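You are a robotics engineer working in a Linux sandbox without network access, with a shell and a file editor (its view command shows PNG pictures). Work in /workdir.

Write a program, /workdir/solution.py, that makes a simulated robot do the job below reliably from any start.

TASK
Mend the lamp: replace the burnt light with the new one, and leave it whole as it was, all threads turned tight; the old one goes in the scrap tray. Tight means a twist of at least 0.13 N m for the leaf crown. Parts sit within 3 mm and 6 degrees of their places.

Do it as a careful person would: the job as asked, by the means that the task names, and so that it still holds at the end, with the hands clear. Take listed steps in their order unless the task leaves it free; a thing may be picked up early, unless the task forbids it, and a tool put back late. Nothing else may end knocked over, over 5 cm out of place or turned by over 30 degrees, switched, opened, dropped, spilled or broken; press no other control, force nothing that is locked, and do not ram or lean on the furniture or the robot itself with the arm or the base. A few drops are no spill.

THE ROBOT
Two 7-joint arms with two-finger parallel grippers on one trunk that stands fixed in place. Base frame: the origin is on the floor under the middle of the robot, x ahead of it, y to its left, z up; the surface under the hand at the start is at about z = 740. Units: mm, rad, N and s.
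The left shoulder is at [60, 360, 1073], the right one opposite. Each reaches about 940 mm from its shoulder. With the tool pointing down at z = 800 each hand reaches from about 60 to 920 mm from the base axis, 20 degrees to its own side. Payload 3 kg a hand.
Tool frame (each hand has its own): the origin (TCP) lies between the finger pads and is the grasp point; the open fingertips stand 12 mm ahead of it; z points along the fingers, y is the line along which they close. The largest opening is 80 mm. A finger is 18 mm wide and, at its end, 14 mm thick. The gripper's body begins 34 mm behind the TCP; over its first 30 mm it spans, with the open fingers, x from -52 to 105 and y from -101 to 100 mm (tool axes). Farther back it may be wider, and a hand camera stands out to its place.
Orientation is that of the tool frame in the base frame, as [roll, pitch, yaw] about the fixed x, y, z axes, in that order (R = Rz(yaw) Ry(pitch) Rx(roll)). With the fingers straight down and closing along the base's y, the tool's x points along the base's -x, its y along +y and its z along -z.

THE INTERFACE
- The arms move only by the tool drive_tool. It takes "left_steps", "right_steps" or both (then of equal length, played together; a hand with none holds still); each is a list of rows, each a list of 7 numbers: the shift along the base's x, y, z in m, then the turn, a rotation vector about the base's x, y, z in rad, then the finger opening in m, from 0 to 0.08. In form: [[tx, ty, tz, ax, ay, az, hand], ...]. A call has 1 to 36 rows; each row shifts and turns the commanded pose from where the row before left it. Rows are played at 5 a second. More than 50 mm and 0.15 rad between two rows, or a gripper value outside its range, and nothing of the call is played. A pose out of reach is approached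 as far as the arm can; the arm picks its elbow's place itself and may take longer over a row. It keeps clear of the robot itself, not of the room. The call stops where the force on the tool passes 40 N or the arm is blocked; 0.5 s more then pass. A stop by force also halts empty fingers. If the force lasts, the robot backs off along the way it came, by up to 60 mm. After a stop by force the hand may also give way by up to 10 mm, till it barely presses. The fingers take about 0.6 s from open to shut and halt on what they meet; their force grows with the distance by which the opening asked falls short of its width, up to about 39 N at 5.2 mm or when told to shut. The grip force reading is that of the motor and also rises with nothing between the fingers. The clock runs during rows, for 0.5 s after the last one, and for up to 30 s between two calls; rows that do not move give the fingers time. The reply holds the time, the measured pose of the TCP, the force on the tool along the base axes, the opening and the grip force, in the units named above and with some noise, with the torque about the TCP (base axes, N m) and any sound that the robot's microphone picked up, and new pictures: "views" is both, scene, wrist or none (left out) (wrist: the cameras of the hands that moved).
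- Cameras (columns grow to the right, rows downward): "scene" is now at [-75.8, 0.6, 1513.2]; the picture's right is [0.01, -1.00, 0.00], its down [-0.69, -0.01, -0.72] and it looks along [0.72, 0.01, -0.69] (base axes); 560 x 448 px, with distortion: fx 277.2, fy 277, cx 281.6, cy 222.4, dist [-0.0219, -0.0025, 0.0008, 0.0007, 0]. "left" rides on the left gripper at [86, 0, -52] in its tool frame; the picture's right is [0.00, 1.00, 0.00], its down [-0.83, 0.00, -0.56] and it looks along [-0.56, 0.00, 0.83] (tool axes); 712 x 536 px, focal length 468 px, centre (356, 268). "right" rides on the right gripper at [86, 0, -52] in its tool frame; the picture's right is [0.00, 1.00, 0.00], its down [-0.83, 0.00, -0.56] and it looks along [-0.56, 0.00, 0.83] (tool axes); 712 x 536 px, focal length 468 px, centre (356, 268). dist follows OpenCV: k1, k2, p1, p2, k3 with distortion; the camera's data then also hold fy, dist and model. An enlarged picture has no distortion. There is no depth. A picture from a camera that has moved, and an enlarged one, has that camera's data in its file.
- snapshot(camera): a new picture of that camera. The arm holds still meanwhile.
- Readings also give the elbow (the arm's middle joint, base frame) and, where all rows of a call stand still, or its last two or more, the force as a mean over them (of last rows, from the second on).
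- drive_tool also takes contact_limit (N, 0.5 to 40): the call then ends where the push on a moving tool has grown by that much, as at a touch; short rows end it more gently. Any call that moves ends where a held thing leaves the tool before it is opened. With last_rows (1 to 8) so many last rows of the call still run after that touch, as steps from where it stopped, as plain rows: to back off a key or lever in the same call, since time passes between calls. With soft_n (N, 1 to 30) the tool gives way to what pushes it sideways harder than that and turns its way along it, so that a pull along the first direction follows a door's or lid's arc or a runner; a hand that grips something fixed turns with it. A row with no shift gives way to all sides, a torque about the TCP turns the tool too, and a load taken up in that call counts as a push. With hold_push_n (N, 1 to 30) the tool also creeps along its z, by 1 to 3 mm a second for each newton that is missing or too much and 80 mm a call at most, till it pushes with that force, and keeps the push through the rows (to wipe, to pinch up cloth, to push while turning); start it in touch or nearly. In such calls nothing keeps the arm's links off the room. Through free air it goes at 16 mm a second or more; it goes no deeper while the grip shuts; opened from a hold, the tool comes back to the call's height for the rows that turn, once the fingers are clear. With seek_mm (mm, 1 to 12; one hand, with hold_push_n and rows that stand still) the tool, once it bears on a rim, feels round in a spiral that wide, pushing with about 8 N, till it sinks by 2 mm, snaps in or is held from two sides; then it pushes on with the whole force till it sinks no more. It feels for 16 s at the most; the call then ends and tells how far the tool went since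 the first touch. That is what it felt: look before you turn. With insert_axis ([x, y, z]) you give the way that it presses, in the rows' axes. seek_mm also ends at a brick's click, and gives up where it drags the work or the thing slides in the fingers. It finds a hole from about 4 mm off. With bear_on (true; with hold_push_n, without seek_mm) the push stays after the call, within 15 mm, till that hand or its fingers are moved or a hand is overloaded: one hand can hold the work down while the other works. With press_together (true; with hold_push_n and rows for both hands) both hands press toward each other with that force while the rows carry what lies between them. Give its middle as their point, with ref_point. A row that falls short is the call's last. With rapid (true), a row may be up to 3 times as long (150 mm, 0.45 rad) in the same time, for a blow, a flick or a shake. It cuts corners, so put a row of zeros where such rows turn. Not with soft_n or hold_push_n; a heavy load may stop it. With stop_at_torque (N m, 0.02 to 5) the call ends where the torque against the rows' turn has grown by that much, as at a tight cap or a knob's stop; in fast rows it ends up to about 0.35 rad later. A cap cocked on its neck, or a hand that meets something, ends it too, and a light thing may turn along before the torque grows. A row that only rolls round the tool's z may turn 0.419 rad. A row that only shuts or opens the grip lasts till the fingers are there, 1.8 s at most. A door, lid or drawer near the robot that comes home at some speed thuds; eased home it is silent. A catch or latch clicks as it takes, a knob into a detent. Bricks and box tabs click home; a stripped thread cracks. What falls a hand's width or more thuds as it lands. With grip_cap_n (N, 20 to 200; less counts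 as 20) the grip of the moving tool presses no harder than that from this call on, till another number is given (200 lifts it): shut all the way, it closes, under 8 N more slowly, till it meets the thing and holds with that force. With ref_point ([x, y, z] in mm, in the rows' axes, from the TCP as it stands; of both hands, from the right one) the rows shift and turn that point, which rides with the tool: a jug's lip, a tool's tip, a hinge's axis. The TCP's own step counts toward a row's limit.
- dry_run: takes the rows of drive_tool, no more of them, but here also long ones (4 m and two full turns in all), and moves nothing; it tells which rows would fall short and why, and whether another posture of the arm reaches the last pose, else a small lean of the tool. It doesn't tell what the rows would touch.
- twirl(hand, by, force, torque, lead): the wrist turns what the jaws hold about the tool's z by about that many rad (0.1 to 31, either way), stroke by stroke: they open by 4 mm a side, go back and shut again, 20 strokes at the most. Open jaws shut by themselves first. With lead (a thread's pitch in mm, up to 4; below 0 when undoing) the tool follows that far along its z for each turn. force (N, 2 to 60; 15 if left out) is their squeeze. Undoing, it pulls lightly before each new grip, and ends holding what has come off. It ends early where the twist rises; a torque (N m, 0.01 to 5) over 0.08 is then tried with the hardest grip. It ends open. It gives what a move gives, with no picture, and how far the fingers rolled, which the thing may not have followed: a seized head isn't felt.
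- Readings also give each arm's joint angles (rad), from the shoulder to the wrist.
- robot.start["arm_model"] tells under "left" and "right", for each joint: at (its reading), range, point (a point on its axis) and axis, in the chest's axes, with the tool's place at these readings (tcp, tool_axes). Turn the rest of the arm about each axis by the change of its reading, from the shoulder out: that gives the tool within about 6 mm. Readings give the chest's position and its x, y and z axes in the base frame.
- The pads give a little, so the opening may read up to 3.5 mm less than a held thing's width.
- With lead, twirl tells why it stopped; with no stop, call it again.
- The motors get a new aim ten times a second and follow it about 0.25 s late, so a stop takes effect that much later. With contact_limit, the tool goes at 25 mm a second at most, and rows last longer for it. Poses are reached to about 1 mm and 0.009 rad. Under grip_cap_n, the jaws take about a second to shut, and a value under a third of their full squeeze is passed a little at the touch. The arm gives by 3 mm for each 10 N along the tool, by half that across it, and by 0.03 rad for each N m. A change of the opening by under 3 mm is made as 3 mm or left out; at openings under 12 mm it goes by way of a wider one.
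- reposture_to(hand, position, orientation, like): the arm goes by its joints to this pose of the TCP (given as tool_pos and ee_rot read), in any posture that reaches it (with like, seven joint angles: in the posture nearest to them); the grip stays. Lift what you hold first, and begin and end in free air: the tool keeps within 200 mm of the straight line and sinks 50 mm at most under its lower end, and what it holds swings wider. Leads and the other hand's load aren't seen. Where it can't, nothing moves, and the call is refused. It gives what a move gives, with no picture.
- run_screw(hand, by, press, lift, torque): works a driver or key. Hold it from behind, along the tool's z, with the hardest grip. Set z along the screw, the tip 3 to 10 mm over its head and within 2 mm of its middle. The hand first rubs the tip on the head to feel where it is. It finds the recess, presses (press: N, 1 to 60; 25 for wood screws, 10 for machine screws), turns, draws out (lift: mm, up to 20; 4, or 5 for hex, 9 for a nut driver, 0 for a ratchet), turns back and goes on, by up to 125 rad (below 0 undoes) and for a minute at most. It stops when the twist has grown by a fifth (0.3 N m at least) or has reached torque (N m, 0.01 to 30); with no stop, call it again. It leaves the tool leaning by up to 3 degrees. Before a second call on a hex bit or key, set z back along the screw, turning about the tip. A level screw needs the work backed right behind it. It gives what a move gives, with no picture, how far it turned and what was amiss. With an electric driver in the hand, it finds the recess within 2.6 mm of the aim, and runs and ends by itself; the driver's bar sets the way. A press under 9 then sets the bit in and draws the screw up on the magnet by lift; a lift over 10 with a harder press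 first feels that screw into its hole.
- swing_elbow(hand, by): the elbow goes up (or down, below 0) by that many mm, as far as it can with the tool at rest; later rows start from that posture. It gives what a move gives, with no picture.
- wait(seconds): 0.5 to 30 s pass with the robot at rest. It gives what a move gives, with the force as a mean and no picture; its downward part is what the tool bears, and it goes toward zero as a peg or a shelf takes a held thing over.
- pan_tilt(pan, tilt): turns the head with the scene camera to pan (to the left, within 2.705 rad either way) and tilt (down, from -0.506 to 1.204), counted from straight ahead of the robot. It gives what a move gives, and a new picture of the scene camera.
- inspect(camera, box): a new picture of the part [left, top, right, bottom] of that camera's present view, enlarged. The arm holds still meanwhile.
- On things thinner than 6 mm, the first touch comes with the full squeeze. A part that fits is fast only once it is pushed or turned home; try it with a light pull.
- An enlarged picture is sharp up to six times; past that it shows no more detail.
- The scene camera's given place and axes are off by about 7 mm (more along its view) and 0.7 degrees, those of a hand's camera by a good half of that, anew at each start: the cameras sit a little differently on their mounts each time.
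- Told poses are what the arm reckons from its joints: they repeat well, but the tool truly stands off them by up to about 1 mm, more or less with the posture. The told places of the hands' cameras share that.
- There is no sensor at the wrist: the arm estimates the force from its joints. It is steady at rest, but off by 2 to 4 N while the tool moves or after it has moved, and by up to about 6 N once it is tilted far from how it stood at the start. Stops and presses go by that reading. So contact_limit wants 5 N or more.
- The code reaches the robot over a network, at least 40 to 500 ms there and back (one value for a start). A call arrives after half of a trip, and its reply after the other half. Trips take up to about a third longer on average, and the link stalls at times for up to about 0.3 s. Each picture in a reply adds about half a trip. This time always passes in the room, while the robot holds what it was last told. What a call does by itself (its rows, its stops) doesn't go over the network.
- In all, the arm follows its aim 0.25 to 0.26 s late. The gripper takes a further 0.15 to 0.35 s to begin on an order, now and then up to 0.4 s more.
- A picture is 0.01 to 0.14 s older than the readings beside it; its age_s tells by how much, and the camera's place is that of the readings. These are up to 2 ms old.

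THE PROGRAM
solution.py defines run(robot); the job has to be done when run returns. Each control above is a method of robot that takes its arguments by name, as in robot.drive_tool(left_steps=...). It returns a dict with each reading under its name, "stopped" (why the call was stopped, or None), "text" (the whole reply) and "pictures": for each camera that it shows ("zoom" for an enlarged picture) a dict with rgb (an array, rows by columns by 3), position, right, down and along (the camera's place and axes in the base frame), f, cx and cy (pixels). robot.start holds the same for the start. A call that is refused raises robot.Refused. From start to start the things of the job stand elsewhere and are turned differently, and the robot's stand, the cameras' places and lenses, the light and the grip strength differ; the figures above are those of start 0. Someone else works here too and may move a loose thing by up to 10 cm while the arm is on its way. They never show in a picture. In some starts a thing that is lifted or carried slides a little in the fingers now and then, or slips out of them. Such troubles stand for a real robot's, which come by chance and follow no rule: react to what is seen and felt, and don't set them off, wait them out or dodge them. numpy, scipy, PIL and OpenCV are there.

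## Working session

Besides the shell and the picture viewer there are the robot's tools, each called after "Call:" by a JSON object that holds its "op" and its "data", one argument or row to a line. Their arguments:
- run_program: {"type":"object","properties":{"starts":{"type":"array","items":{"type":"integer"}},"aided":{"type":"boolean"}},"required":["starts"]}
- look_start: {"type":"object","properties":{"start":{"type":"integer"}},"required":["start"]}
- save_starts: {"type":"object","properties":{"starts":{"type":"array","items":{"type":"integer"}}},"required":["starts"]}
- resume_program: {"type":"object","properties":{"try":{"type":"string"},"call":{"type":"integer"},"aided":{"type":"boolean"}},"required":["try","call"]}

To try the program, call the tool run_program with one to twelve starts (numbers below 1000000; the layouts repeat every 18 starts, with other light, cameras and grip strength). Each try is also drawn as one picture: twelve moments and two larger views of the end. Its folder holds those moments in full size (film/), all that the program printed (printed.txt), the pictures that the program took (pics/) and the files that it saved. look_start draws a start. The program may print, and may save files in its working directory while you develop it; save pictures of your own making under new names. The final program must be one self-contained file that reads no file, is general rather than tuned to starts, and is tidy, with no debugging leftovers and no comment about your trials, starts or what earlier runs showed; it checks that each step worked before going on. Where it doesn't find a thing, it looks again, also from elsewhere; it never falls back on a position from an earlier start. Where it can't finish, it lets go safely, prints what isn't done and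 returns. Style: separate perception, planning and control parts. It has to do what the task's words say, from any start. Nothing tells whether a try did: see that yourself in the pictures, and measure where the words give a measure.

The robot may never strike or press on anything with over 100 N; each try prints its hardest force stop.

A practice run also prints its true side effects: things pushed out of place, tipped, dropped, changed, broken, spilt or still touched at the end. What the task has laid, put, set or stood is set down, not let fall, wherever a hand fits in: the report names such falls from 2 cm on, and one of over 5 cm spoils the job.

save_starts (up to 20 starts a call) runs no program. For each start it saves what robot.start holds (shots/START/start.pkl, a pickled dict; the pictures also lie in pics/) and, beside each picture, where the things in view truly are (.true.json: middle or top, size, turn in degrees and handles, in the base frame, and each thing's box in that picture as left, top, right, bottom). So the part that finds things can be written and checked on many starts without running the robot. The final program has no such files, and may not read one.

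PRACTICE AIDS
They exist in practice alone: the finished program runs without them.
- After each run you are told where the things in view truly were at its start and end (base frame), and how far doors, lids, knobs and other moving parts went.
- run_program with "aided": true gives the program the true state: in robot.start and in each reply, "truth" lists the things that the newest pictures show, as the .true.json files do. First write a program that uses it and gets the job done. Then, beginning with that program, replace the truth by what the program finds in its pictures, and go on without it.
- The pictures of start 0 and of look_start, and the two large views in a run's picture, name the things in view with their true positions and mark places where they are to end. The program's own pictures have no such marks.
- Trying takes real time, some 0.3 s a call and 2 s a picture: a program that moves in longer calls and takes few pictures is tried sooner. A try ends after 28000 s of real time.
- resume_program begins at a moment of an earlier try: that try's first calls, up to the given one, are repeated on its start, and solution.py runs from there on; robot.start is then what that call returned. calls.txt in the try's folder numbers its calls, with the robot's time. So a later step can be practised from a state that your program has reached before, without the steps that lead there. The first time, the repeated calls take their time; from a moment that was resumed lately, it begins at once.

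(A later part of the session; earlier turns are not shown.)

```bash
cd /workdir && cat src/p0*.py src/p1*.py src/p5*.py
```

```text
"""Mend the pineapple lamp: take it apart, swap the ring light, rebuild it and tighten the crown.

The file has four parts: what is known of the things, perception (pictures to poses), planning
(poses to hand postures and paths) and control (the robot calls and the job itself).
Lengths are in mm, angles in rad, forces in N, all in the base frame unless said otherwise.
"""
import copy
import itertools
from contextlib import suppress
from dataclasses import dataclass, field
from functools import cached_property, lru_cache, partial

import cv2
import numpy as np
from scipy.optimize import least_squares
from scipy.spatial.transform import Rotation

UP = np.array([0.0, 0.0, 1.0])
TABLE_Z = 740.0
FOOT_TOP = 768.0
ROD_TOP = 859.0


def unit(vectors):
    return vectors / np.maximum(np.linalg.norm(vectors, axis=-1, keepdims=True), 1e-9)


def turn_by(vector):
    return Rotation.from_rotvec(vector).as_matrix()


def heading(angle):
    return np.stack([np.cos(angle), np.sin(angle), np.zeros_like(angle)], -1)


def wrapped(angle):
    return (angle + np.pi) % (2 * np.pi) - np.pi


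def swing(start, end):
    """The least turn that takes one direction to another, as a rotation vector."""
    cross = np.cross(start, end)
    return unit(cross) * np.arctan2(np.linalg.norm(cross), start @ end)


@dataclass(frozen=True, eq=False)
class Pose:
    """A frame in the room. A thing's frame lies in the middle of its underside, with z toward its top."""
    place: np.ndarray
    turn: np.ndarray = field(default_factory=lambda: np.eye(3))

    @property
    def axis(self):
        return self.turn[:, 2]

    @property
    def tilt(self):
        return np.arccos(np.clip(self.axis[2], -1, 1))

    def at(self, height):
        return self.place + height * self.axis

    def outward(self, points):
        return points @ self.turn.T + self.place

    def inward(self, points):
        return (points - self.place) @ self.turn

    def __matmul__(self, inner):
        return Pose(self.outward(inner.place), self.turn @ inner.turn)

    def inverse(self):
        return Pose(self.inward(np.zeros(3)), self.turn.T)

    def shifted(self, shift):
        return Pose(self.place + shift, self.turn)

    def turned(self, vector, pivot):
        turn = turn_by(vector)
        return Pose(pivot + turn @ (self.place - pivot), turn @ self.turn)


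def standing(xy, z, yaw=0.0):
    return Pose(np.array([xy[0], xy[1], z], float), turn_by(yaw * UP))


# ======================================================================================
# The things
# ======================================================================================

@dataclass(frozen=True, eq=False)
class Round:
    """A turned shape. Its corners are (height, radius) pairs."""
    name: str
    outline: tuple      # corners of the outer wall, from the bottom up
    bore: tuple         # corners of the inner wall
    rims: tuple         # the circles that show as edges in a picture
    smooth: tuple       # the (low, high) stretch of the outer wall whose sides show as clean edges
    tint: tuple = ()    # its colours, as ranges of red / green, blue / green and green
    seat: float = FOOT_TOP      # the height of its underside in the whole lamp

    @property
    def height(self):
        return self.outline[-1][0]

    @property
    def radius(self):
        return max(radius for _, radius in self.outline)

    def radius_at(self, height):
        return np.interp(height, *zip(*self.outline))

    @cached_property
    def skin(self):
        """Points all over its outer wall."""
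        heights = np.linspace(0, self.height, int(self.height / 9) + 2)
        ring = heading(np.linspace(0, 2 * np.pi, int(self.radius) + 2, endpoint=False))
        return (self.radius_at(heights)[:, None, None] * ring + heights[:, None, None] * UP).reshape(-1, 3)

    def hides(self, points, eye, slack=0.2):
        """Which points its material hides from an eye (all in its own frame)."""
        toward, span = unit(eye - points), np.hypot(self.height / 2, self.radius)
        nearest = ((self.height / 2 * UP - points) * toward).sum(-1)
        sight = points + np.maximum(nearest + np.arange(-span, span, 0.8)[:, None], 0.4)[..., None] * toward
        radius, height = np.hypot(sight[..., 0], sight[..., 1]), sight[..., 2]
        return ((height > slack) & (height < self.height - slack) & (radius < self.radius_at(height) - slack)
                & (radius > np.interp(height, *zip(*self.bore)) + slack)).any(0)

    def edges(self, eye):
        """Points on the edges that an eye sees, and the edges' directions (all in its own frame)."""
        points, directions = [], []
        for height, radius in self.rims:
            angles = np.linspace(0, 2 * np.pi, int(18 + 2.5 * radius), endpoint=False)
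            points.append(radius * heading(angles) + height * UP)
            directions.append(heading(angles + np.pi / 2))
        for side in (-1, 1):
            heights = np.arange(self.smooth[0] + 1.0, self.smooth[1], 1.6)
            radii = self.radius_at(heights)
            slopes = self.radius_at(heights + 0.5) - self.radius_at(heights - 0.5)
            cosines = (radii + slopes * (eye[2] - heights)) / max(np.hypot(*eye[:2]), 1e-6)
            outward = heading(np.arctan2(eye[1], eye[0]) + side * np.arccos(np.clip(cosines, -1, 1)))
            grazed = np.abs(cosines) < 0.9
            points.append((radii[:, None] * outward + heights[:, None] * UP)[grazed])
            directions.append((slopes[:, None] * outward + UP)[grazed])
        points, directions = np.concatenate(points), np.concatenate(directions)
        apparent = np.linalg.norm(np.cross(unit(directions), unit(eye - points)), axis=1)
        seen = np.diff(np.floor(np.cumsum(apparent)), prepend=0) > 0      # evenly spaced as the eye sees them
        seen[seen] = ~self.hides(points[seen], eye)
        return points[seen], directions[seen]


@dataclass(frozen=True, eq=False)
class Block:
    """A box, known in pictures by the outline of its top."""
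    name: str
    half: tuple
    height: float
    corner: float
    tint: tuple

    @cached_property
    def skin(self):
        """Its corners."""
        return np.array(list(itertools.product((-1, 1), (-1, 1), (0, 1)))) * (*self.half, self.height)

    def covers(self, points, margin=0.0):
        """Which points (in its own frame) lie over or under it."""
        return (np.abs(points[..., :2]) <= np.add(self.half, margin)).all(-1)

    def edges(self, eye=None):
        points, directions = [], []
        for along, side in itertools.product((0, 1), (-1, 1)):
            direction, outward = np.eye(3)[along], side * np.eye(3)[1 - along]
            steps = np.linspace(-1, 1, 24)[:, None] * (self.half[along] - self.corner)
            points.append(steps * direction + self.half[1 - along] * outward + self.height * UP)
            directions.append(np.tile(direction, (24, 1)))
        return np.concatenate(points), np.concatenate(directions)


MAT_TINT = ((0.66, 0.97), (1.1, 1.5), (20, 220))
WHITE = ((0.83, 1.08), (0.89, 1.12), (85, 400))
LIGHT = dict(outline=((0, 14), (14, 14), (15, 13)), bore=((0, 3.6), (15, 3.6)),
             rims=((14, 14), (15, 13), (15, 3.6), (0, 14), (0, 3.7)), smooth=(0, 14))
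NEW_LIGHT = Round("new light", **LIGHT, tint=WHITE)
BURNT_LIGHT = Round("burnt light", **LIGHT, tint=((1.12, 1.65), (0.35, 0.88), (25, 170)))
DIFFUSER = Round("frosted diffuser", outline=((0, 17.3), (58.5, 17.3), (61, 15.5)),
                 bore=((0, 15), (58, 15), (58.1, 3.7), (61, 3.7)),
                 rims=((58.5, 17.3), (61, 15.5), (61, 3.7), (0, 17.3), (0, 15)), smooth=(0, 58),
                 tint=WHITE)
SHADE = Round("citrine shade",
              outline=((0, 21.7), (8, 25.8), (16, 27.3), (32, 28.6), (40, 28.6), (56, 27.1), (64, 25.4), (72, 21.7)),
              bore=((0, 19.4), (72, 19.4)), rims=((72, 21.7), (72, 19.4), (0, 21.7), (0, 19.4)), smooth=(0, 0),
              tint=((0.98, 2.0), (0.0, 0.66), (18, 400)))
COLLAR = Round("brass collar", outline=((0, 16), (2, 17.5), (4.9, 17.5), (5, 21.3), (13, 21.3), (14, 20.6)),
               bore=((0, 3.6), (14, 3.6)), rims=((14, 20.6), (14, 3.6), (5, 21.3), (0, 16)), smooth=(5, 13),
               tint=((0.85, 1.7), (0.15, 1.06), (20, 400)), seat=835.0)
CROWN = Round("leaf crown", outline=((0, 12.9), (13.6, 12.9), (14, 10.5), (32, 11.5), (45, 2)),
              bore=((0, 3), (12, 3), (12.1, -1), (45, -1)), rims=((0, 12.9), (13.6, 12.9), (0, 3.5)), smooth=(0, 13),
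              tint=((0.0, 0.68), (0.0, 0.92), (14, 200)), seat=849.0)
ROD = Round("rod", outline=((0, 3), (90, 3), (91, 2.1)), bore=((0, -1), (91, -1)), rims=((91, 2.1),), smooth=(0, 0))
FOOT = Block("lamp foot", half=(50, 50), height=26.0, corner=5, tint=((0.85, 1.12), (0.6, 1.06), (90, 400)))
TRAY = Block("scrap tray", half=(55, 45), height=22.0, corner=12, tint=((1.6, 6.0), (0.75, 1.35), (10, 160)))
CLEAT = Block("cleat", half=(7, 43), height=14.0, corner=0, tint=())
CLEAT_PLACES = [standing(58 * heading(way), 0, way) for way in np.arange(4) * np.pi / 2]      # in the foot's frame
STACK = (DIFFUSER, SHADE, COLLAR, CROWN)        # what goes on the rod after the light, in that order
TRAY_FLOOR = 744.0
LED_RING = 8.8
THREAD_PITCH = 1.0
THREAD_LENGTH = 4.0


# ======================================================================================
# Planning
#
# A posture is (x, y, z, azimuth, lean). The fingers close along a level line and point down, leaning
# toward the azimuth; the hand's camera is on that side too.
# ======================================================================================

@dataclass(frozen=True)
class Hold:
    """How a part is best held, and what of it has to be centred on its way down the rod."""
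    tips: float         # height of the fingertips over its underside
    lean: float
    hole: float = 0.0   # height of its closest fit over its underside


HOLDS = {CROWN: Hold(5.0, 0.0), COLLAR: Hold(5.8, 0.2, 7.0), SHADE: Hold(46.0, 0.3, 30.0), DIFFUSER: Hold(44.5, 0.6, 58.0),
         BURNT_LIGHT: Hold(2.2, 0.7, 7.0), NEW_LIGHT: Hold(2.8, 0.6, 7.0)}
NUDGES = [radius * heading(way) for radius, ways in ((0, 2), (1.3, 6), (2.6, 9))
          for way in np.linspace(0, 2 * np.pi, ways, endpoint=False)]        # where to feel for the rod's tip
CLEAR_Z = 915.0         # with the TCP this high, the fingers are above the whole lamp
LOOKING_DOWN = 0.62     # the lean at which the camera looks straight down
STROKE = 4.6            # how far the wrist turns the crown with one grip
UPPER_ARM, FOREARM = 326.6, 392.8
CAMERA_PLACE = np.array([86.0, 0.0, -52.0])


def resting_height(part):
    return part.seat + THREAD_LENGTH * (part is CROWN)


def posture_at(place, azimuth, lean):
    return np.array([*place, azimuth, lean], float)


def moved(posture, shift):
    return posture + [*shift, 0, 0]


def at_height(posture, z):
    return moved(posture, (z - posture[2]) * UP)


def tool_pose(posture):
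    return Pose(posture[:3], turn_by(posture[3] * UP) @ turn_by([0, -posture[4], 0]) * [1, -1, -1])


def tip_depth(lean):
    """How far the fingertips reach under the TCP."""
    return 12 * np.cos(lean) + 9 * abs(np.sin(lean))


@lru_cache
def hand_boxes(gap):
    """The hand, with a little to spare around its body, as rounded boxes: middles, half sizes, roundings."""
    boxes = [(0, 0, -67, 22, 103, 35, 8), (-41, 0, -63, 13, 18, 20, 3), (93, 0, -64, 20, 18, 19, 12),
             (52, 0, -84, 30, 10, 14, 8), (0, 0, -180, 50, 50, 80, 30)]
    for side in (-1, 1):
        boxes += [(0, side * (gap / 2 + 7), 3, 9, 7, 9, 1), (0, side * (gap / 2 + 17), -20, 10, 9, 14, 6)]
    boxes = np.array(boxes, float)
    return boxes[:, :3], boxes[:, 3:6] - boxes[:, 6:], boxes[:, 6]


def hand_depth(lean):
    """How far the whole hand reaches under the TCP."""
    middles, halves, roundings = hand_boxes(0)
    down = np.array([-np.sin(lean), 0, np.cos(lean)])
    return (middles @ down + halves @ abs(down) + roundings).max()


def hand_distance(points, gap):
    """How far points (in the tool's frame) are from the hand."""
    middles, halves, roundings = hand_boxes(gap)
    beyond = abs(points[:, None] - middles) - halves
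    return (np.linalg.norm(np.maximum(beyond, 0), axis=2) + np.minimum(beyond.max(2), 0) - roundings).min(1)


@lru_cache
def hand_skin(gap):
    """Points all over the hand, in the tool's frame."""
    points = np.mgrid[-60:121:12, -108:109:12, -264:13:12].reshape(3, -1).T
    return points[abs(hand_distance(points, gap) + 3) < 6]


class Reach:
    """What postures an arm can take."""

    def __init__(self, side):
        self.sign = 1 if side == "left" else -1
        self.shoulder = np.array([60.0, 360.0 * self.sign, 1073.0])
        self.home = posture_at((400, 500 * self.sign, 1090), 1.2 * self.sign, 0)

    def radial(self, place):
        return np.arctan2(*(place[:2] - self.shoulder[:2])[::-1])

    def distance(self, places):
        return np.linalg.norm(places[..., :2] - self.shoulder[:2], axis=-1)

    def wrist(self, tool):
        """Where the forearm ends, and how far the hand is rolled against it."""
        arm = (tool.at(-207) - self.shoulder) @ tool.turn
        return tool.outward(-88 * unit(arm * [1, 1, 0]) - 207 * UP), self.sign * np.arctan2(arm[1], arm[0])

    def unwound(self, posture):
        """The same pose, with the azimuth that lies within the wrist's range."""
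        middle = self.radial(posture) + 2.35 * self.sign
        return posture_at(posture[:3], middle + wrapped(posture[3] - middle), posture[4])

    def allows(self, posture, spare=0.0):
        """Whether the arm is long enough, and its wrist bends and rolls far enough."""
        tool = tool_pose(posture)
        wrist, roll = self.wrist(tool)
        turned, span = self.sign * (posture[3] - self.radial(posture)), np.linalg.norm(wrist - self.shoulder)
        if not 300 < span < UPPER_ARM + FOREARM - spare:
            return False
        forearm = np.arccos(min((FOREARM ** 2 + span ** 2 - UPPER_ARM ** 2) / (2 * FOREARM * span), 1)) + 0.21
        bend = np.arccos(unit(wrist - self.shoulder) @ tool.axis) - forearm
        return bend > -0.53 + spare / 150 and abs(turned + wrapped(roll - turned) - 2.35) < 2.78 - spare / 60

    def clearance(self, posture, gap, cloud, floor=TABLE_Z):
        """The room that the hand and the wrist leave to a cloud of points and to the floor under them."""
        tool = tool_pose(posture)
        wrist, near = self.wrist(tool)[0], tool.inward(cloud)
        near = near[((near - [30, 0, -110]) ** 2).sum(1) < 210 ** 2]
        hinge = unit(np.cross(wrist - tool.place, tool.axis))
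        from_hinge = cloud - wrist - np.clip((cloud - wrist) @ hinge, -70, 70)[:, None] * hinge
        return min(hand_distance(near, gap).min(initial=50), tool.place[2] - hand_depth(posture[4]) - floor,
                   np.linalg.norm(from_hinge, axis=1).min() - 64, wrist[2] - 68 - floor)


class World:
    """Where everything was last seen."""

    def __init__(self):
< truncated lines 345-418 >
...es()[0] * scale) for scale in ([1, 1, 1], [0.9, 0.88, 1], [0.88, 0.86, 0.5])]
        return np.concatenate(points)

    def floor(self, middle, reach):
        """A 4 mm grid of the places around a point where a part could rest; the others have no height."""
        floor = level_grid(middle[:2] - reach, middle[:2] + reach, 4, TABLE_Z)
        cells = np.clip(np.round((floor - self.grid[0, 0])[..., :2] / 8), 0, np.array(self.room.shape) - 1).astype(int)
        on_mat = cv2.dilate(self.room, np.ones((3, 3)))[cells[..., 0], cells[..., 1]] > 0
        grounds = [FOOT.covers(self.foot.inward(floor)), TRAY.covers(self.tray.inward(floor)), on_mat]
        floor[..., 2] = np.select(grounds, [FOOT_TOP, TRAY_FLOOR, TABLE_Z], np.nan)
        return floor


def path_through(postures, step=35.0):
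    """Postures along straight stretches, no farther apart than a row may go."""
    path = []
    for start, end in itertools.pairwise(postures):
        rows = int(np.ceil(max(np.linalg.norm((end - start)[:3]) / step, np.hypot(*(end - start)[3:]) / 0.13) - 0.02))
        path += list(np.linspace(start, end, rows + 1)[1:])
    return path or [postures[-1]]


def nearest_on_path(poses, place):
    """The pose on a straight path that is nearest to a place."""
    start, stretch = poses[0].place, poses[-1].place - poses[0].place
    share = np.clip((place - start) @ stretch / max(stretch @ stretch, 1e-9), 0, 1)
    return Pose(start + share * stretch, poses[round(share * (len(poses) - 1))].turn)


def routes(reach, start, goal, gap, cloud, load):
    """Free paths between two postures, the roomiest and shortest first. Load is (part, pose in hand) or None."""
    def room(posture):
        free = reach.clearance(posture, gap, cloud)
        if load is not None:
            part, pose = load[0], tool_pose(posture) @ load[1]
            points = pose.inward(cloud)
            beside, beyond = np.hypot(*points.T[:2]) - part.radius, abs(points[:, 2] - part.height / 2) - part.height / 2
            free = min(free, np.maximum(beside, beyond).min(), pose.outward(part.skin)[:, 2].min() - TABLE_Z)
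        return free

    def roomy(posture, widening):
        """The path may be as narrow as its ends only over or near them."""
        return room(posture) > min(20, *(free - 3 + widening * np.hypot(*(posture - end)[:2]) for end, free in ends))

    def approaches(end, z):
        """The ways from an end to a level: none, straight, or to where the upright hand can spin freely."""
        place = tool_pose(end).at(-100) * [1, 1, 0] + z * UP
        place += (np.clip(reach.distance(place), 460, 660) - reach.distance(place)) * heading(reach.radial(place))
        upright = posture_at(place, end[3] + reach.radial(place) - reach.radial(end), 0)
        return [[], [at_height(end, z)], [upright], [at_height(end, min(z, end[2] + 40)), upright], [at_height(end, z), upright]]

    ends = [(start, room(start)), (goal, room(goal))]
    ways = [[start, *out, *back[::-1], goal] for z in (max(start[2], goal[2]), 850, 900, 950, 1010)
            for out, back in itertools.product(approaches(start, z), approaches(goal, z))]
    ways = {np.round(path_through(way)).tobytes(): way for way in ways}
    for widening, key in itertools.product((0.2, 0.02), sorted(ways, key=len)):
        if key in ways:
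            path = path_through(ways[key])
            reached = itertools.dropwhile(lambda allowed: not allowed, (reach.allows(posture, -4) for posture in path))
            if all(reached) and all(roomy(posture, widening) for posture in path_through(ways[key], 15)):
                del ways[key]
                yield path


def opening_for(part):
    return min(80, round(2 * part.radius) + 18)


def between_pads(in_hand):
    """A part's pose in the tool's frame, once the pads have centred and squared it."""
    return Pose(in_hand.place * [1, 0, 1], turn_by(swing(in_hand.axis, unit(in_hand.axis * [1, 0, 1]))) @ in_hand.turn)


def at_rest(part, pose):
    """The pose that a part rocks into when it is let go, bearing on its lowest point."""
    skin = pose.outward(part.skin)
    axis = np.sign(pose.axis[2]) * UP if np.sin(pose.tilt) < 0.5 else unit(pose.axis * [1, 1, 0])
    return pose.turned(swing(pose.axis, axis), skin[skin[:, 2].argmin()])


def upright_lean(in_hand):
    """The lean at which a held part is upright."""
    return np.arctan2(in_hand.axis[0], -in_hand.axis[2])


def rests(part, in_hand):
    """The ways to set a held part on the table, the most upright and gentle first: (penalty, lean)."""
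    for fall, quarters, short in itertools.product((0, 8), (0, 1, -1, 2), (0, 0.1, 0.2, 0.3)):
        lean = wrapped(upright_lean(in_hand) + quarters * np.pi / 2)
        lean -= short * np.sign(lean)
        if -0.85 < lean < 1.05 and short < (0.25 if quarters else 0.35):
            pose = tool_pose(posture_at((0, 0, 0), 0, lean)) @ in_hand
            if -pose.outward(part.skin)[:, 2].min() > hand_depth(lean) + 1 - fall:
                yield 6 * abs(quarters) + 8 * short + 2 * fall, lean


def grips(reach, part, pose, cloud):
    """Free postures to take a part by, with their costs, the best first. A fallen part is taken so as to right it."""
    hold, radial, options = HOLDS[part], reach.radial(pose.place), []
    level = np.sin(pose.tilt) < 0.15
    lying_way = np.arctan2(pose.axis[1], pose.axis[0])
    leans = np.arange(0, 0.9, 0.1) if pose.tilt < 0.15 else np.arange(-0.8, 1.05, 0.1)
    for way, lean, higher, aside in itertools.product([radial] if level else [lying_way, lying_way + np.pi],
                                                      leans, (0, 2, 4), (0, 3, -3, 6)):
        turn = tool_pose(posture_at((0, 0, 0), way, lean)).turn
        end = pose if pose.axis @ turn[:, 2] < 0 else upside_down(part, pose)
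        slant = np.arctan2(end.axis @ turn[:, 0], -end.axis @ turn[:, 2])
        tips = hold.tips if end is pose else {COLLAR: 2.2, CROWN: 30}.get(part, hold.tips)
        back = np.copysign(aside + 4.5 * abs(np.sin(slant)), slant) * unit(np.cross(turn[:, 1], end.axis))
        place = end.at(tips + higher + tip_depth(slant)) + back
        penalty, _ = next(rests(part, Pose(place, turn).inverse() @ pose), (30, 0))
        cost = penalty + 0.4 * higher + 0.3 * abs(aside) + 2 * abs(slant - hold.lean) / (1 + 3 * (pose.tilt > 0.15))
        for spin in np.arange(-12, 12) * np.pi / 12 if level else [0]:
            posture = reach.unwound(posture_at(Pose(place).turned(spin * UP, pose.place).place, way + spin, lean))
            if abs(slant) < 1.2:
                options.append((cost + 0.3 * abs(posture[3] - radial), posture))
    for cost, posture in sorted(options, key=lambda option: option[0]):
        if reach.allows(posture) and all(reach.clearance(moved(posture, rise * UP), opening_for(part), cloud) > 1
                                         for rise in (0, 15, 35)):
            yield cost, posture


def hovering(grip, world):
    """The posture over a grip from which the hand comes down on it."""
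    return at_height(grip, max(grip[2] + 50, (ROD_TOP + 25) * FOOT.covers(world.foot.inward(grip[:3]))))


def on_crown(reach, rod, crown, wound):
    """The posture around the crown with the tool's axis on the rod's, wound that far counterclockwise into a stroke."""
    place = standing(rod.place, crown.place[2] + HOLDS[CROWN].tips + tip_depth(0)).place
    return posture_at(place, reach.radial(place) + min(reach.sign, 0) * STROKE + wound, 0)


def screwed(posture, rod, angle, pitch=THREAD_PITCH):
    """The posture that follows the crown along its thread by an angle; counterclockwise undoes it."""
    place = Pose(posture[:3]).turned(angle * UP, rod.place).at(pitch * angle / (2 * np.pi))
    return posture_at(place, posture[3] + angle, posture[4])


def screw_path(posture, rod, angle, pitch=THREAD_PITCH):
    rows = int(abs(angle) / (0.13 if abs(posture[4]) > 1e-6 else 0.38)) + 1
    return [screwed(posture, rod, angle * (row + 1) / rows, pitch) for row in range(rows)]


def carrying(in_hand, azimuth, lean, point, place):
    """The posture that brings a point of a held part (in its own frame) to a place."""
    return posture_at(place - (tool_pose(posture_at((0, 0, 0), azimuth, lean)) @ in_hand).outward(point), azimuth, lean)


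def threading(part, in_hand, azimuth, rod, z):
    """The posture that holds a part upright on the rod's axis, with its underside at that height."""
    hole, lean = HOLDS[part].hole, 0.0 if part is CROWN else upright_lean(in_hand)
    return carrying(in_hand, azimuth, lean, hole * UP, standing(rod.place, z + hole).place)


def threading_azimuths(reach, part, in_hand, world):
    """The azimuths at which a part, held as it is, can be brought all the way down the rod."""
    cloud = world.cloud()
    azimuths = reach.radial(world.rod.place) + reach.sign * np.array([0, 0.3, 0.6, 1.0, 1.5])
    for azimuth in [on_crown(reach, world.rod, world.rod, STROKE)[3]] if part is CROWN else azimuths:
        low, high = (threading(part, in_hand, azimuth, world.rod, z) for z in (resting_height(part), ROD_TOP + 12))
        if part is CROWN and (abs(upright_lean(in_hand)) > 0.06 or np.hypot(*(low[:2] - world.rod.place[:2])) > 4):
            return
        if (-0.3 < low[4] < 1 and reach.allows(high, -4) and reach.allows(low, -4) and low[2] - tip_depth(low[4]) > FOOT_TOP + 1
                and reach.clearance(low, opening_for(part), cloud) > 0):
            yield azimuth


def placements(reach, part, in_hand, spots, cloud):
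    """Free postures that set a held part down on one of the spots, as upright and as straight ahead as can be."""
    for (_, lean), spin, spot in itertools.product(rests(part, in_hand), (0, 0.3, -0.3, 0.7, 1.4, np.pi, 2.2, 4.6), spots):
        azimuth = reach.radial(spot) + reach.sign * (spin + np.pi * (lean < -0.2))
        posture = carrying(in_hand, azimuth, lean, part.height / 2 * UP, spot)
        lowest = min((tool_pose(posture) @ in_hand).outward(part.skin)[:, 2].min(), posture[2] - hand_depth(lean) - 1.1)
        posture = reach.unwound(moved(posture, (spot[2] - lowest) * UP))
        if (reach.allows(posture, 8) and reach.allows(moved(posture, 50 * UP))
                and reach.clearance(posture, opening_for(part), cloud) > 1):
            yield posture


def parking_spots(world, part, reaches, near, reserved):
    """Roomy spots on the bare mat, in easy reach of those arms and, if can be, out of the way of later work."""
    spots, room = (values[::3, ::3][world.room[::3, ::3] > 60] for values in (world.grid, world.room))
    rooms = [room - 50, np.linalg.norm(spots - world.foot.place, axis=1) - 100, np.linalg.norm(spots - world.tray.place, axis=1) - 70]
    rooms += [np.linalg.norm((spots - pose.at(other.height / 2))[:, :2], axis=1) - 45 for other, pose in world.parts.items()]
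    room = np.min(rooms + [190 - abs(reach.distance(spots) - 600) for reach in reaches], 0)
    costs = np.linalg.norm((spots - near)[:, :2], axis=1) - 12 * np.minimum(room, 65)
    sites = [world.rod, world.tray, *(pose for other, pose in world.parts.items() if other not in STACK)]
    reserved = reserved + [(reaches[-1], posture_at(site.place + 16 * UP, reaches[-1].radial(site.place), 0.65)) for site in sites]
    costs += [300 * sum(reach.clearance(posture, 46, spot + part.skin[::3], floor=0) < 15 for reach, posture in reserved)
              if free > 30 else 2000 for spot, free in zip(spots, room)]
    return spots[costs.argsort()[:12]]


def tray_spots(tray):
    shifts = disc(20, 10)
    return [tray.outward(shift) + (TRAY_FLOOR - TABLE_Z) * UP for shift in sorted(shifts, key=np.linalg.norm) if abs(shift[1]) < 15]


def backed_off(posture):
    return moved(posture, 60 * UP - 70 * heading(posture[3]))


def press_postures(holder, pull, world):
    """Postures that put one fingertip on the foot, across from a hand that holds the burnt light; the easiest first."""
    cloud, options = world.cloud(), []
    for apart, side in itertools.product(np.arange(2.3, 3.5, 0.15), (-1, 1)):
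        way = pull[3] - apart * holder.sign
        place = world.rod.at(tip_depth(0.8)) - 33 * heading(way) + side * 47 * heading(way + np.pi / 2)
        cost = wrapped(way - holder.radial(place)) ** 2 + 3 * abs(heading(way) @ world.foot.turn).max()
        options.append((cost, holder.unwound(posture_at(place, way, 0.8))))
    for cost, press in sorted(options, key=lambda option: option[0]):
        if (holder.allows(press, 12) and holder.allows(backed_off(press), 6) and holder.clearance(moved(press, 5 * UP), 80, cloud) > 3
                and hand_distance(tool_pose(pull).inward(tool_pose(press).outward(hand_skin(80))), 28).min() > 10):
            yield cost, press


def pull_postures(puller, holder, world):
    """Pairs of postures, the easiest first: one hand around the burnt light, and the other holding the foot down."""
    rod, cloud, options = world.rod, world.cloud(), []
    for turn, lean in itertools.product(np.arange(-2.2, 0.1, 0.1), (0.72, 0.8)):
        way = puller.radial(rod.place) + turn * puller.sign
        pull = puller.unwound(posture_at(rod.at(HOLDS[BURNT_LIGHT].tips + tip_depth(lean)) - 3 * heading(way), way, lean))
        if (puller.allows(pull, 12) and puller.allows(hovering(pull, world), 12)
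                and puller.clearance(pull, opening_for(BURNT_LIGHT), cloud) > 1):
            options += [(cost + turn ** 2 + 3 * lean, pull, press) for cost, press in itertools.islice(press_postures(holder, pull, world), 1)]
    return [option[1:] for option in sorted(options, key=lambda option: option[0])]


def lookouts(reach, place, height, aside, cloud):
    """Free postures from which the camera, at that height over a place or higher, has it well in view."""
    azimuth = reach.radial(place)
    for higher, back in itertools.product((0, 40, 80), (0.2, 0.35, 0.5)):
        camera = place + (height + higher) * (UP - back * heading(azimuth) + aside * heading(azimuth + np.pi / 2))
        posture = carrying(Pose(np.zeros(3)), reach.radial(camera), LOOKING_DOWN + back - 0.2, CAMERA_PLACE, camera)
        if reach.allows(posture, 4) and reach.clearance(posture, 80, cloud) > 18:
            yield posture


def search_places(world, near):
    """Places to look at in turn: the likeliest one, then the whole mat from there outward."""
    places = world.grid[::20, ::30][world.room[::20, ::30] > 0]
    return [standing(near, TABLE_Z).place, *places[np.linalg.norm((places - near)[:, :2], axis=1).argsort()]]


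def calibration_postures(reach, place):
    """Postures, well above everything, that show the mat around a place from many sides."""
    azimuth = reach.radial(place)
    middle = standing(place - 110 * heading(azimuth), 1000).place
    return ([posture_at(middle, azimuth + reach.sign * turn, 0) for turn in (np.pi, np.pi / 2, 0)]
            + [posture_at(middle + aside * heading(azimuth + reach.sign * np.pi / 2) - 20 * UP, azimuth + 0.1 * reach.sign, LOOKING_DOWN)
               for aside in (110, -110)])
```

```bash
cd /workdir && cat src/p6*.py
```

```text
# ======================================================================================
# Control
# ======================================================================================

TOUCH = 6.0             # the growth in force that counts as a touch
HOLD_DOWN = 22.0        # how hard the foot is held down against the pull on the light
HARDEST_PUSH = 29.0     # the most that a push fit is pushed or pulled
TIGHT_TORQUE = 0.2      # N m


class Setback(Exception):
    """A step didn't work out, but may if it is tried again."""


def first(options, complaint):
    for option in options:
        if option is not None:
            return option
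    raise Setback(complaint)


class Link:
    """The robot's calls, with the newest readings and all that was heard."""

    def __init__(self, robot):
        self.robot, self.readings, self.heard = robot, dict(robot.start), ""

    def call(self, control, **arguments):
        try:
            reply = getattr(self.robot, control)(**arguments)
        except self.robot.Refused as refusal:
            raise Setback(f"{control} was refused: {refusal}") from refusal
        self.readings.update(reply)
        self.heard += "".join(line for line in reply["text"].splitlines() if line.startswith("heard"))
        return reply


class Arm:
    """One arm with its hand and camera: what it was last told, and what it holds."""

    def __init__(self, link, side):
        self.link, self.side, self.reach = link, side, Reach(side)
        self.aim, self.opening = self.tool, 80.0
        self.load = None            # the part that it holds, with its pose in the tool's frame
        self.lost = None            # the part that has slipped out of it, and where
        self.first_picture = link.readings["pictures"][side]
        self.mount = self.balance = None

    def reading(self, name):
        return np.array(self.link.readings[f"{self.side}_{name}"], float)

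    @property
    def tool(self):
        return Pose(self.reading("tool_pos"), Rotation.from_euler("xyz", self.reading("ee_rot")).as_matrix())

    @property
    def gap(self):
        return round(float(self.reading("finger_gap")))

    @property
    def lift_force(self):
        return self.reading("wrist_force")[2]

    @property
    def posture(self):
        turn = self.aim.turn
        about = self.reach.radial(self.aim.place) + self.reach.sign * (np.pi + self.reading("joint angles")[6])
        return posture_at(self.aim.place, about + wrapped(np.arctan2(turn[0, 1], -turn[1, 1]) - about),
                          np.arctan2(turn[2, 0], -turn[2, 2]))

    @property
    def held_pose(self):
        return self.tool @ self.load[1]

    def holds(self, part):
        return self.load is not None and self.load[0] is part

    def rows(self, poses):
        """The robot's rows for some poses; in whole tenths of a millimetre, so that no rounding adds up."""
        return {f"{self.side}_steps": [
            [*((end.place.round(1) - start.place.round(1)) / 1000).tolist(), *Rotation.from_matrix(end.turn @ start.turn.T).as_rotvec().tolist(),
             float(self.opening) / 1000] for start, end in itertools.pairwise([self.aim, *poses])]}

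    def can_follow(self, path):
        poses = [tool_pose(posture) for posture in path[::-(len(path) // 36 + 1)][::-1]]
        return "fall short" not in self.link.call("dry_run", **self.rows(poses))["text"]

    def drive(self, poses, **limits):
        """Play one row for each pose; whether it got through without a touch."""
        for start in range(0, len(poses), 36):
            batch = poses[start:start + 36]
            reply = self.link.call("drive_tool", **self.rows(batch), **limits)
            touched = "as much as was asked" in (reply["stopped"] or "")
            halted = not touched and (reply["stopped"] or "out of reach" in reply["text"])
            self.aim = self.tool if halted else nearest_on_path([self.aim, *batch], self.tool.place) if touched else batch[-1]
            if self.load is not None and (self.gap < 8 or "left the tool" in reply["text"]):
                self.lost, self.load = (self.load[0], self.tool.place), None
                raise Setback(f"the {self.lost[0].name} slipped out of the hand")
            if halted:
                raise Setback(reply["stopped"] or f"the {self.side} arm fell short")
            if touched:
                return False
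        return True

    def follow(self, path):
        """Go along a path through free air, and make sure to have arrived."""
        poses = [tool_pose(posture) for posture in path]
        self.drive(poses + poses[-1:])
        if np.linalg.norm(self.tool.place - self.aim.place) > 2:
            self.aim = self.tool
            self.move(path[-1])
        if np.linalg.norm(self.tool.place - self.aim.place) > 5:
            self.aim = self.tool
            raise Setback(f"the {self.side} hand didn't get where it was sent")

    def move(self, posture, step=15.0, **limits):
        return self.drive([tool_pose(on_way) for on_way in path_through([self.posture, posture], step)], **limits)

    def feel(self, z, step=2.0, limit=TOUCH):
        """Go straight up or down to a height; whether something stopped the hand on the way."""
        while True:
            before = self.tool.place[2]
            if self.move(at_height(self.posture, z), step, contact_limit=limit):
                return abs(self.tool.place[2] - z) > 2.5
            if abs(self.tool.place[2] - before) < 1:
                return True

    def ease(self):
        """Stop pushing up or down."""
        self.move(at_height(self.posture, self.tool.place[2]), 3)

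    def strain(self, step, force, until=None):
        """Push up or down by steps, till the force has grown by that much or the sound is heard; whether it was."""
        start, height, heard = self.lift_force, self.tool.place[2], len(self.link.heard)
        for _ in range(25):
            self.drive([self.aim.shifted(step * UP)] * 3)
            if until and until in self.link.heard[heard:]:
                return True
            if abs(self.lift_force - start) > force or abs(self.tool.place[2] - height) > 4:
                break
        return False

    def centre(self, posture):
        """Bring the hand over a place more closely than one move does."""
        for _ in range(3):
            miss = (posture[:3] - self.tool.place) * [1, 1, 0]
            if np.linalg.norm(miss) > 0.6:
                self.drive([self.aim.shifted(0.6 * miss)] * 2)

    def set_opening(self, opening):
        if opening != self.opening:
            self.opening = opening
            self.drive([self.aim])

    def screw(self, rod, angle, **limits):
        """Turn about the rod: shut, along the thread; open, on the level."""
        path = screw_path(self.posture, rod, angle, THREAD_PITCH * (self.opening == 0))
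        return self.drive([tool_pose(posture) for posture in path], **limits)

    def tug(self):
        """Whether what the hand holds comes up under a light pull."""
        before = at_height(self.posture, self.tool.place[2])
        self.drive([tool_pose(moved(before, 4 * UP))] * 3)
        if self.tool.place[2] > before[2] + 2.2:
            return True
        self.move(before)
        return False

    def tighten(self):
        """Turn the crown on by one short stroke, ending open; whether it has become tight."""
        start = self.posture
        reply = self.link.call("twirl", hand=self.side, by=3.2, force=30, lead=THREAD_PITCH, torque=TIGHT_TORQUE)
        self.aim, self.opening = self.tool, min(self.gap, 80)
        self.move(posture_at((*start[:2], self.aim.place[2]), self.posture[3], 0))
        return "rose to the torque" in reply["text"]

    def picture(self):
        return self.link.call("snapshot", camera=self.side)["pictures"][self.side]
```

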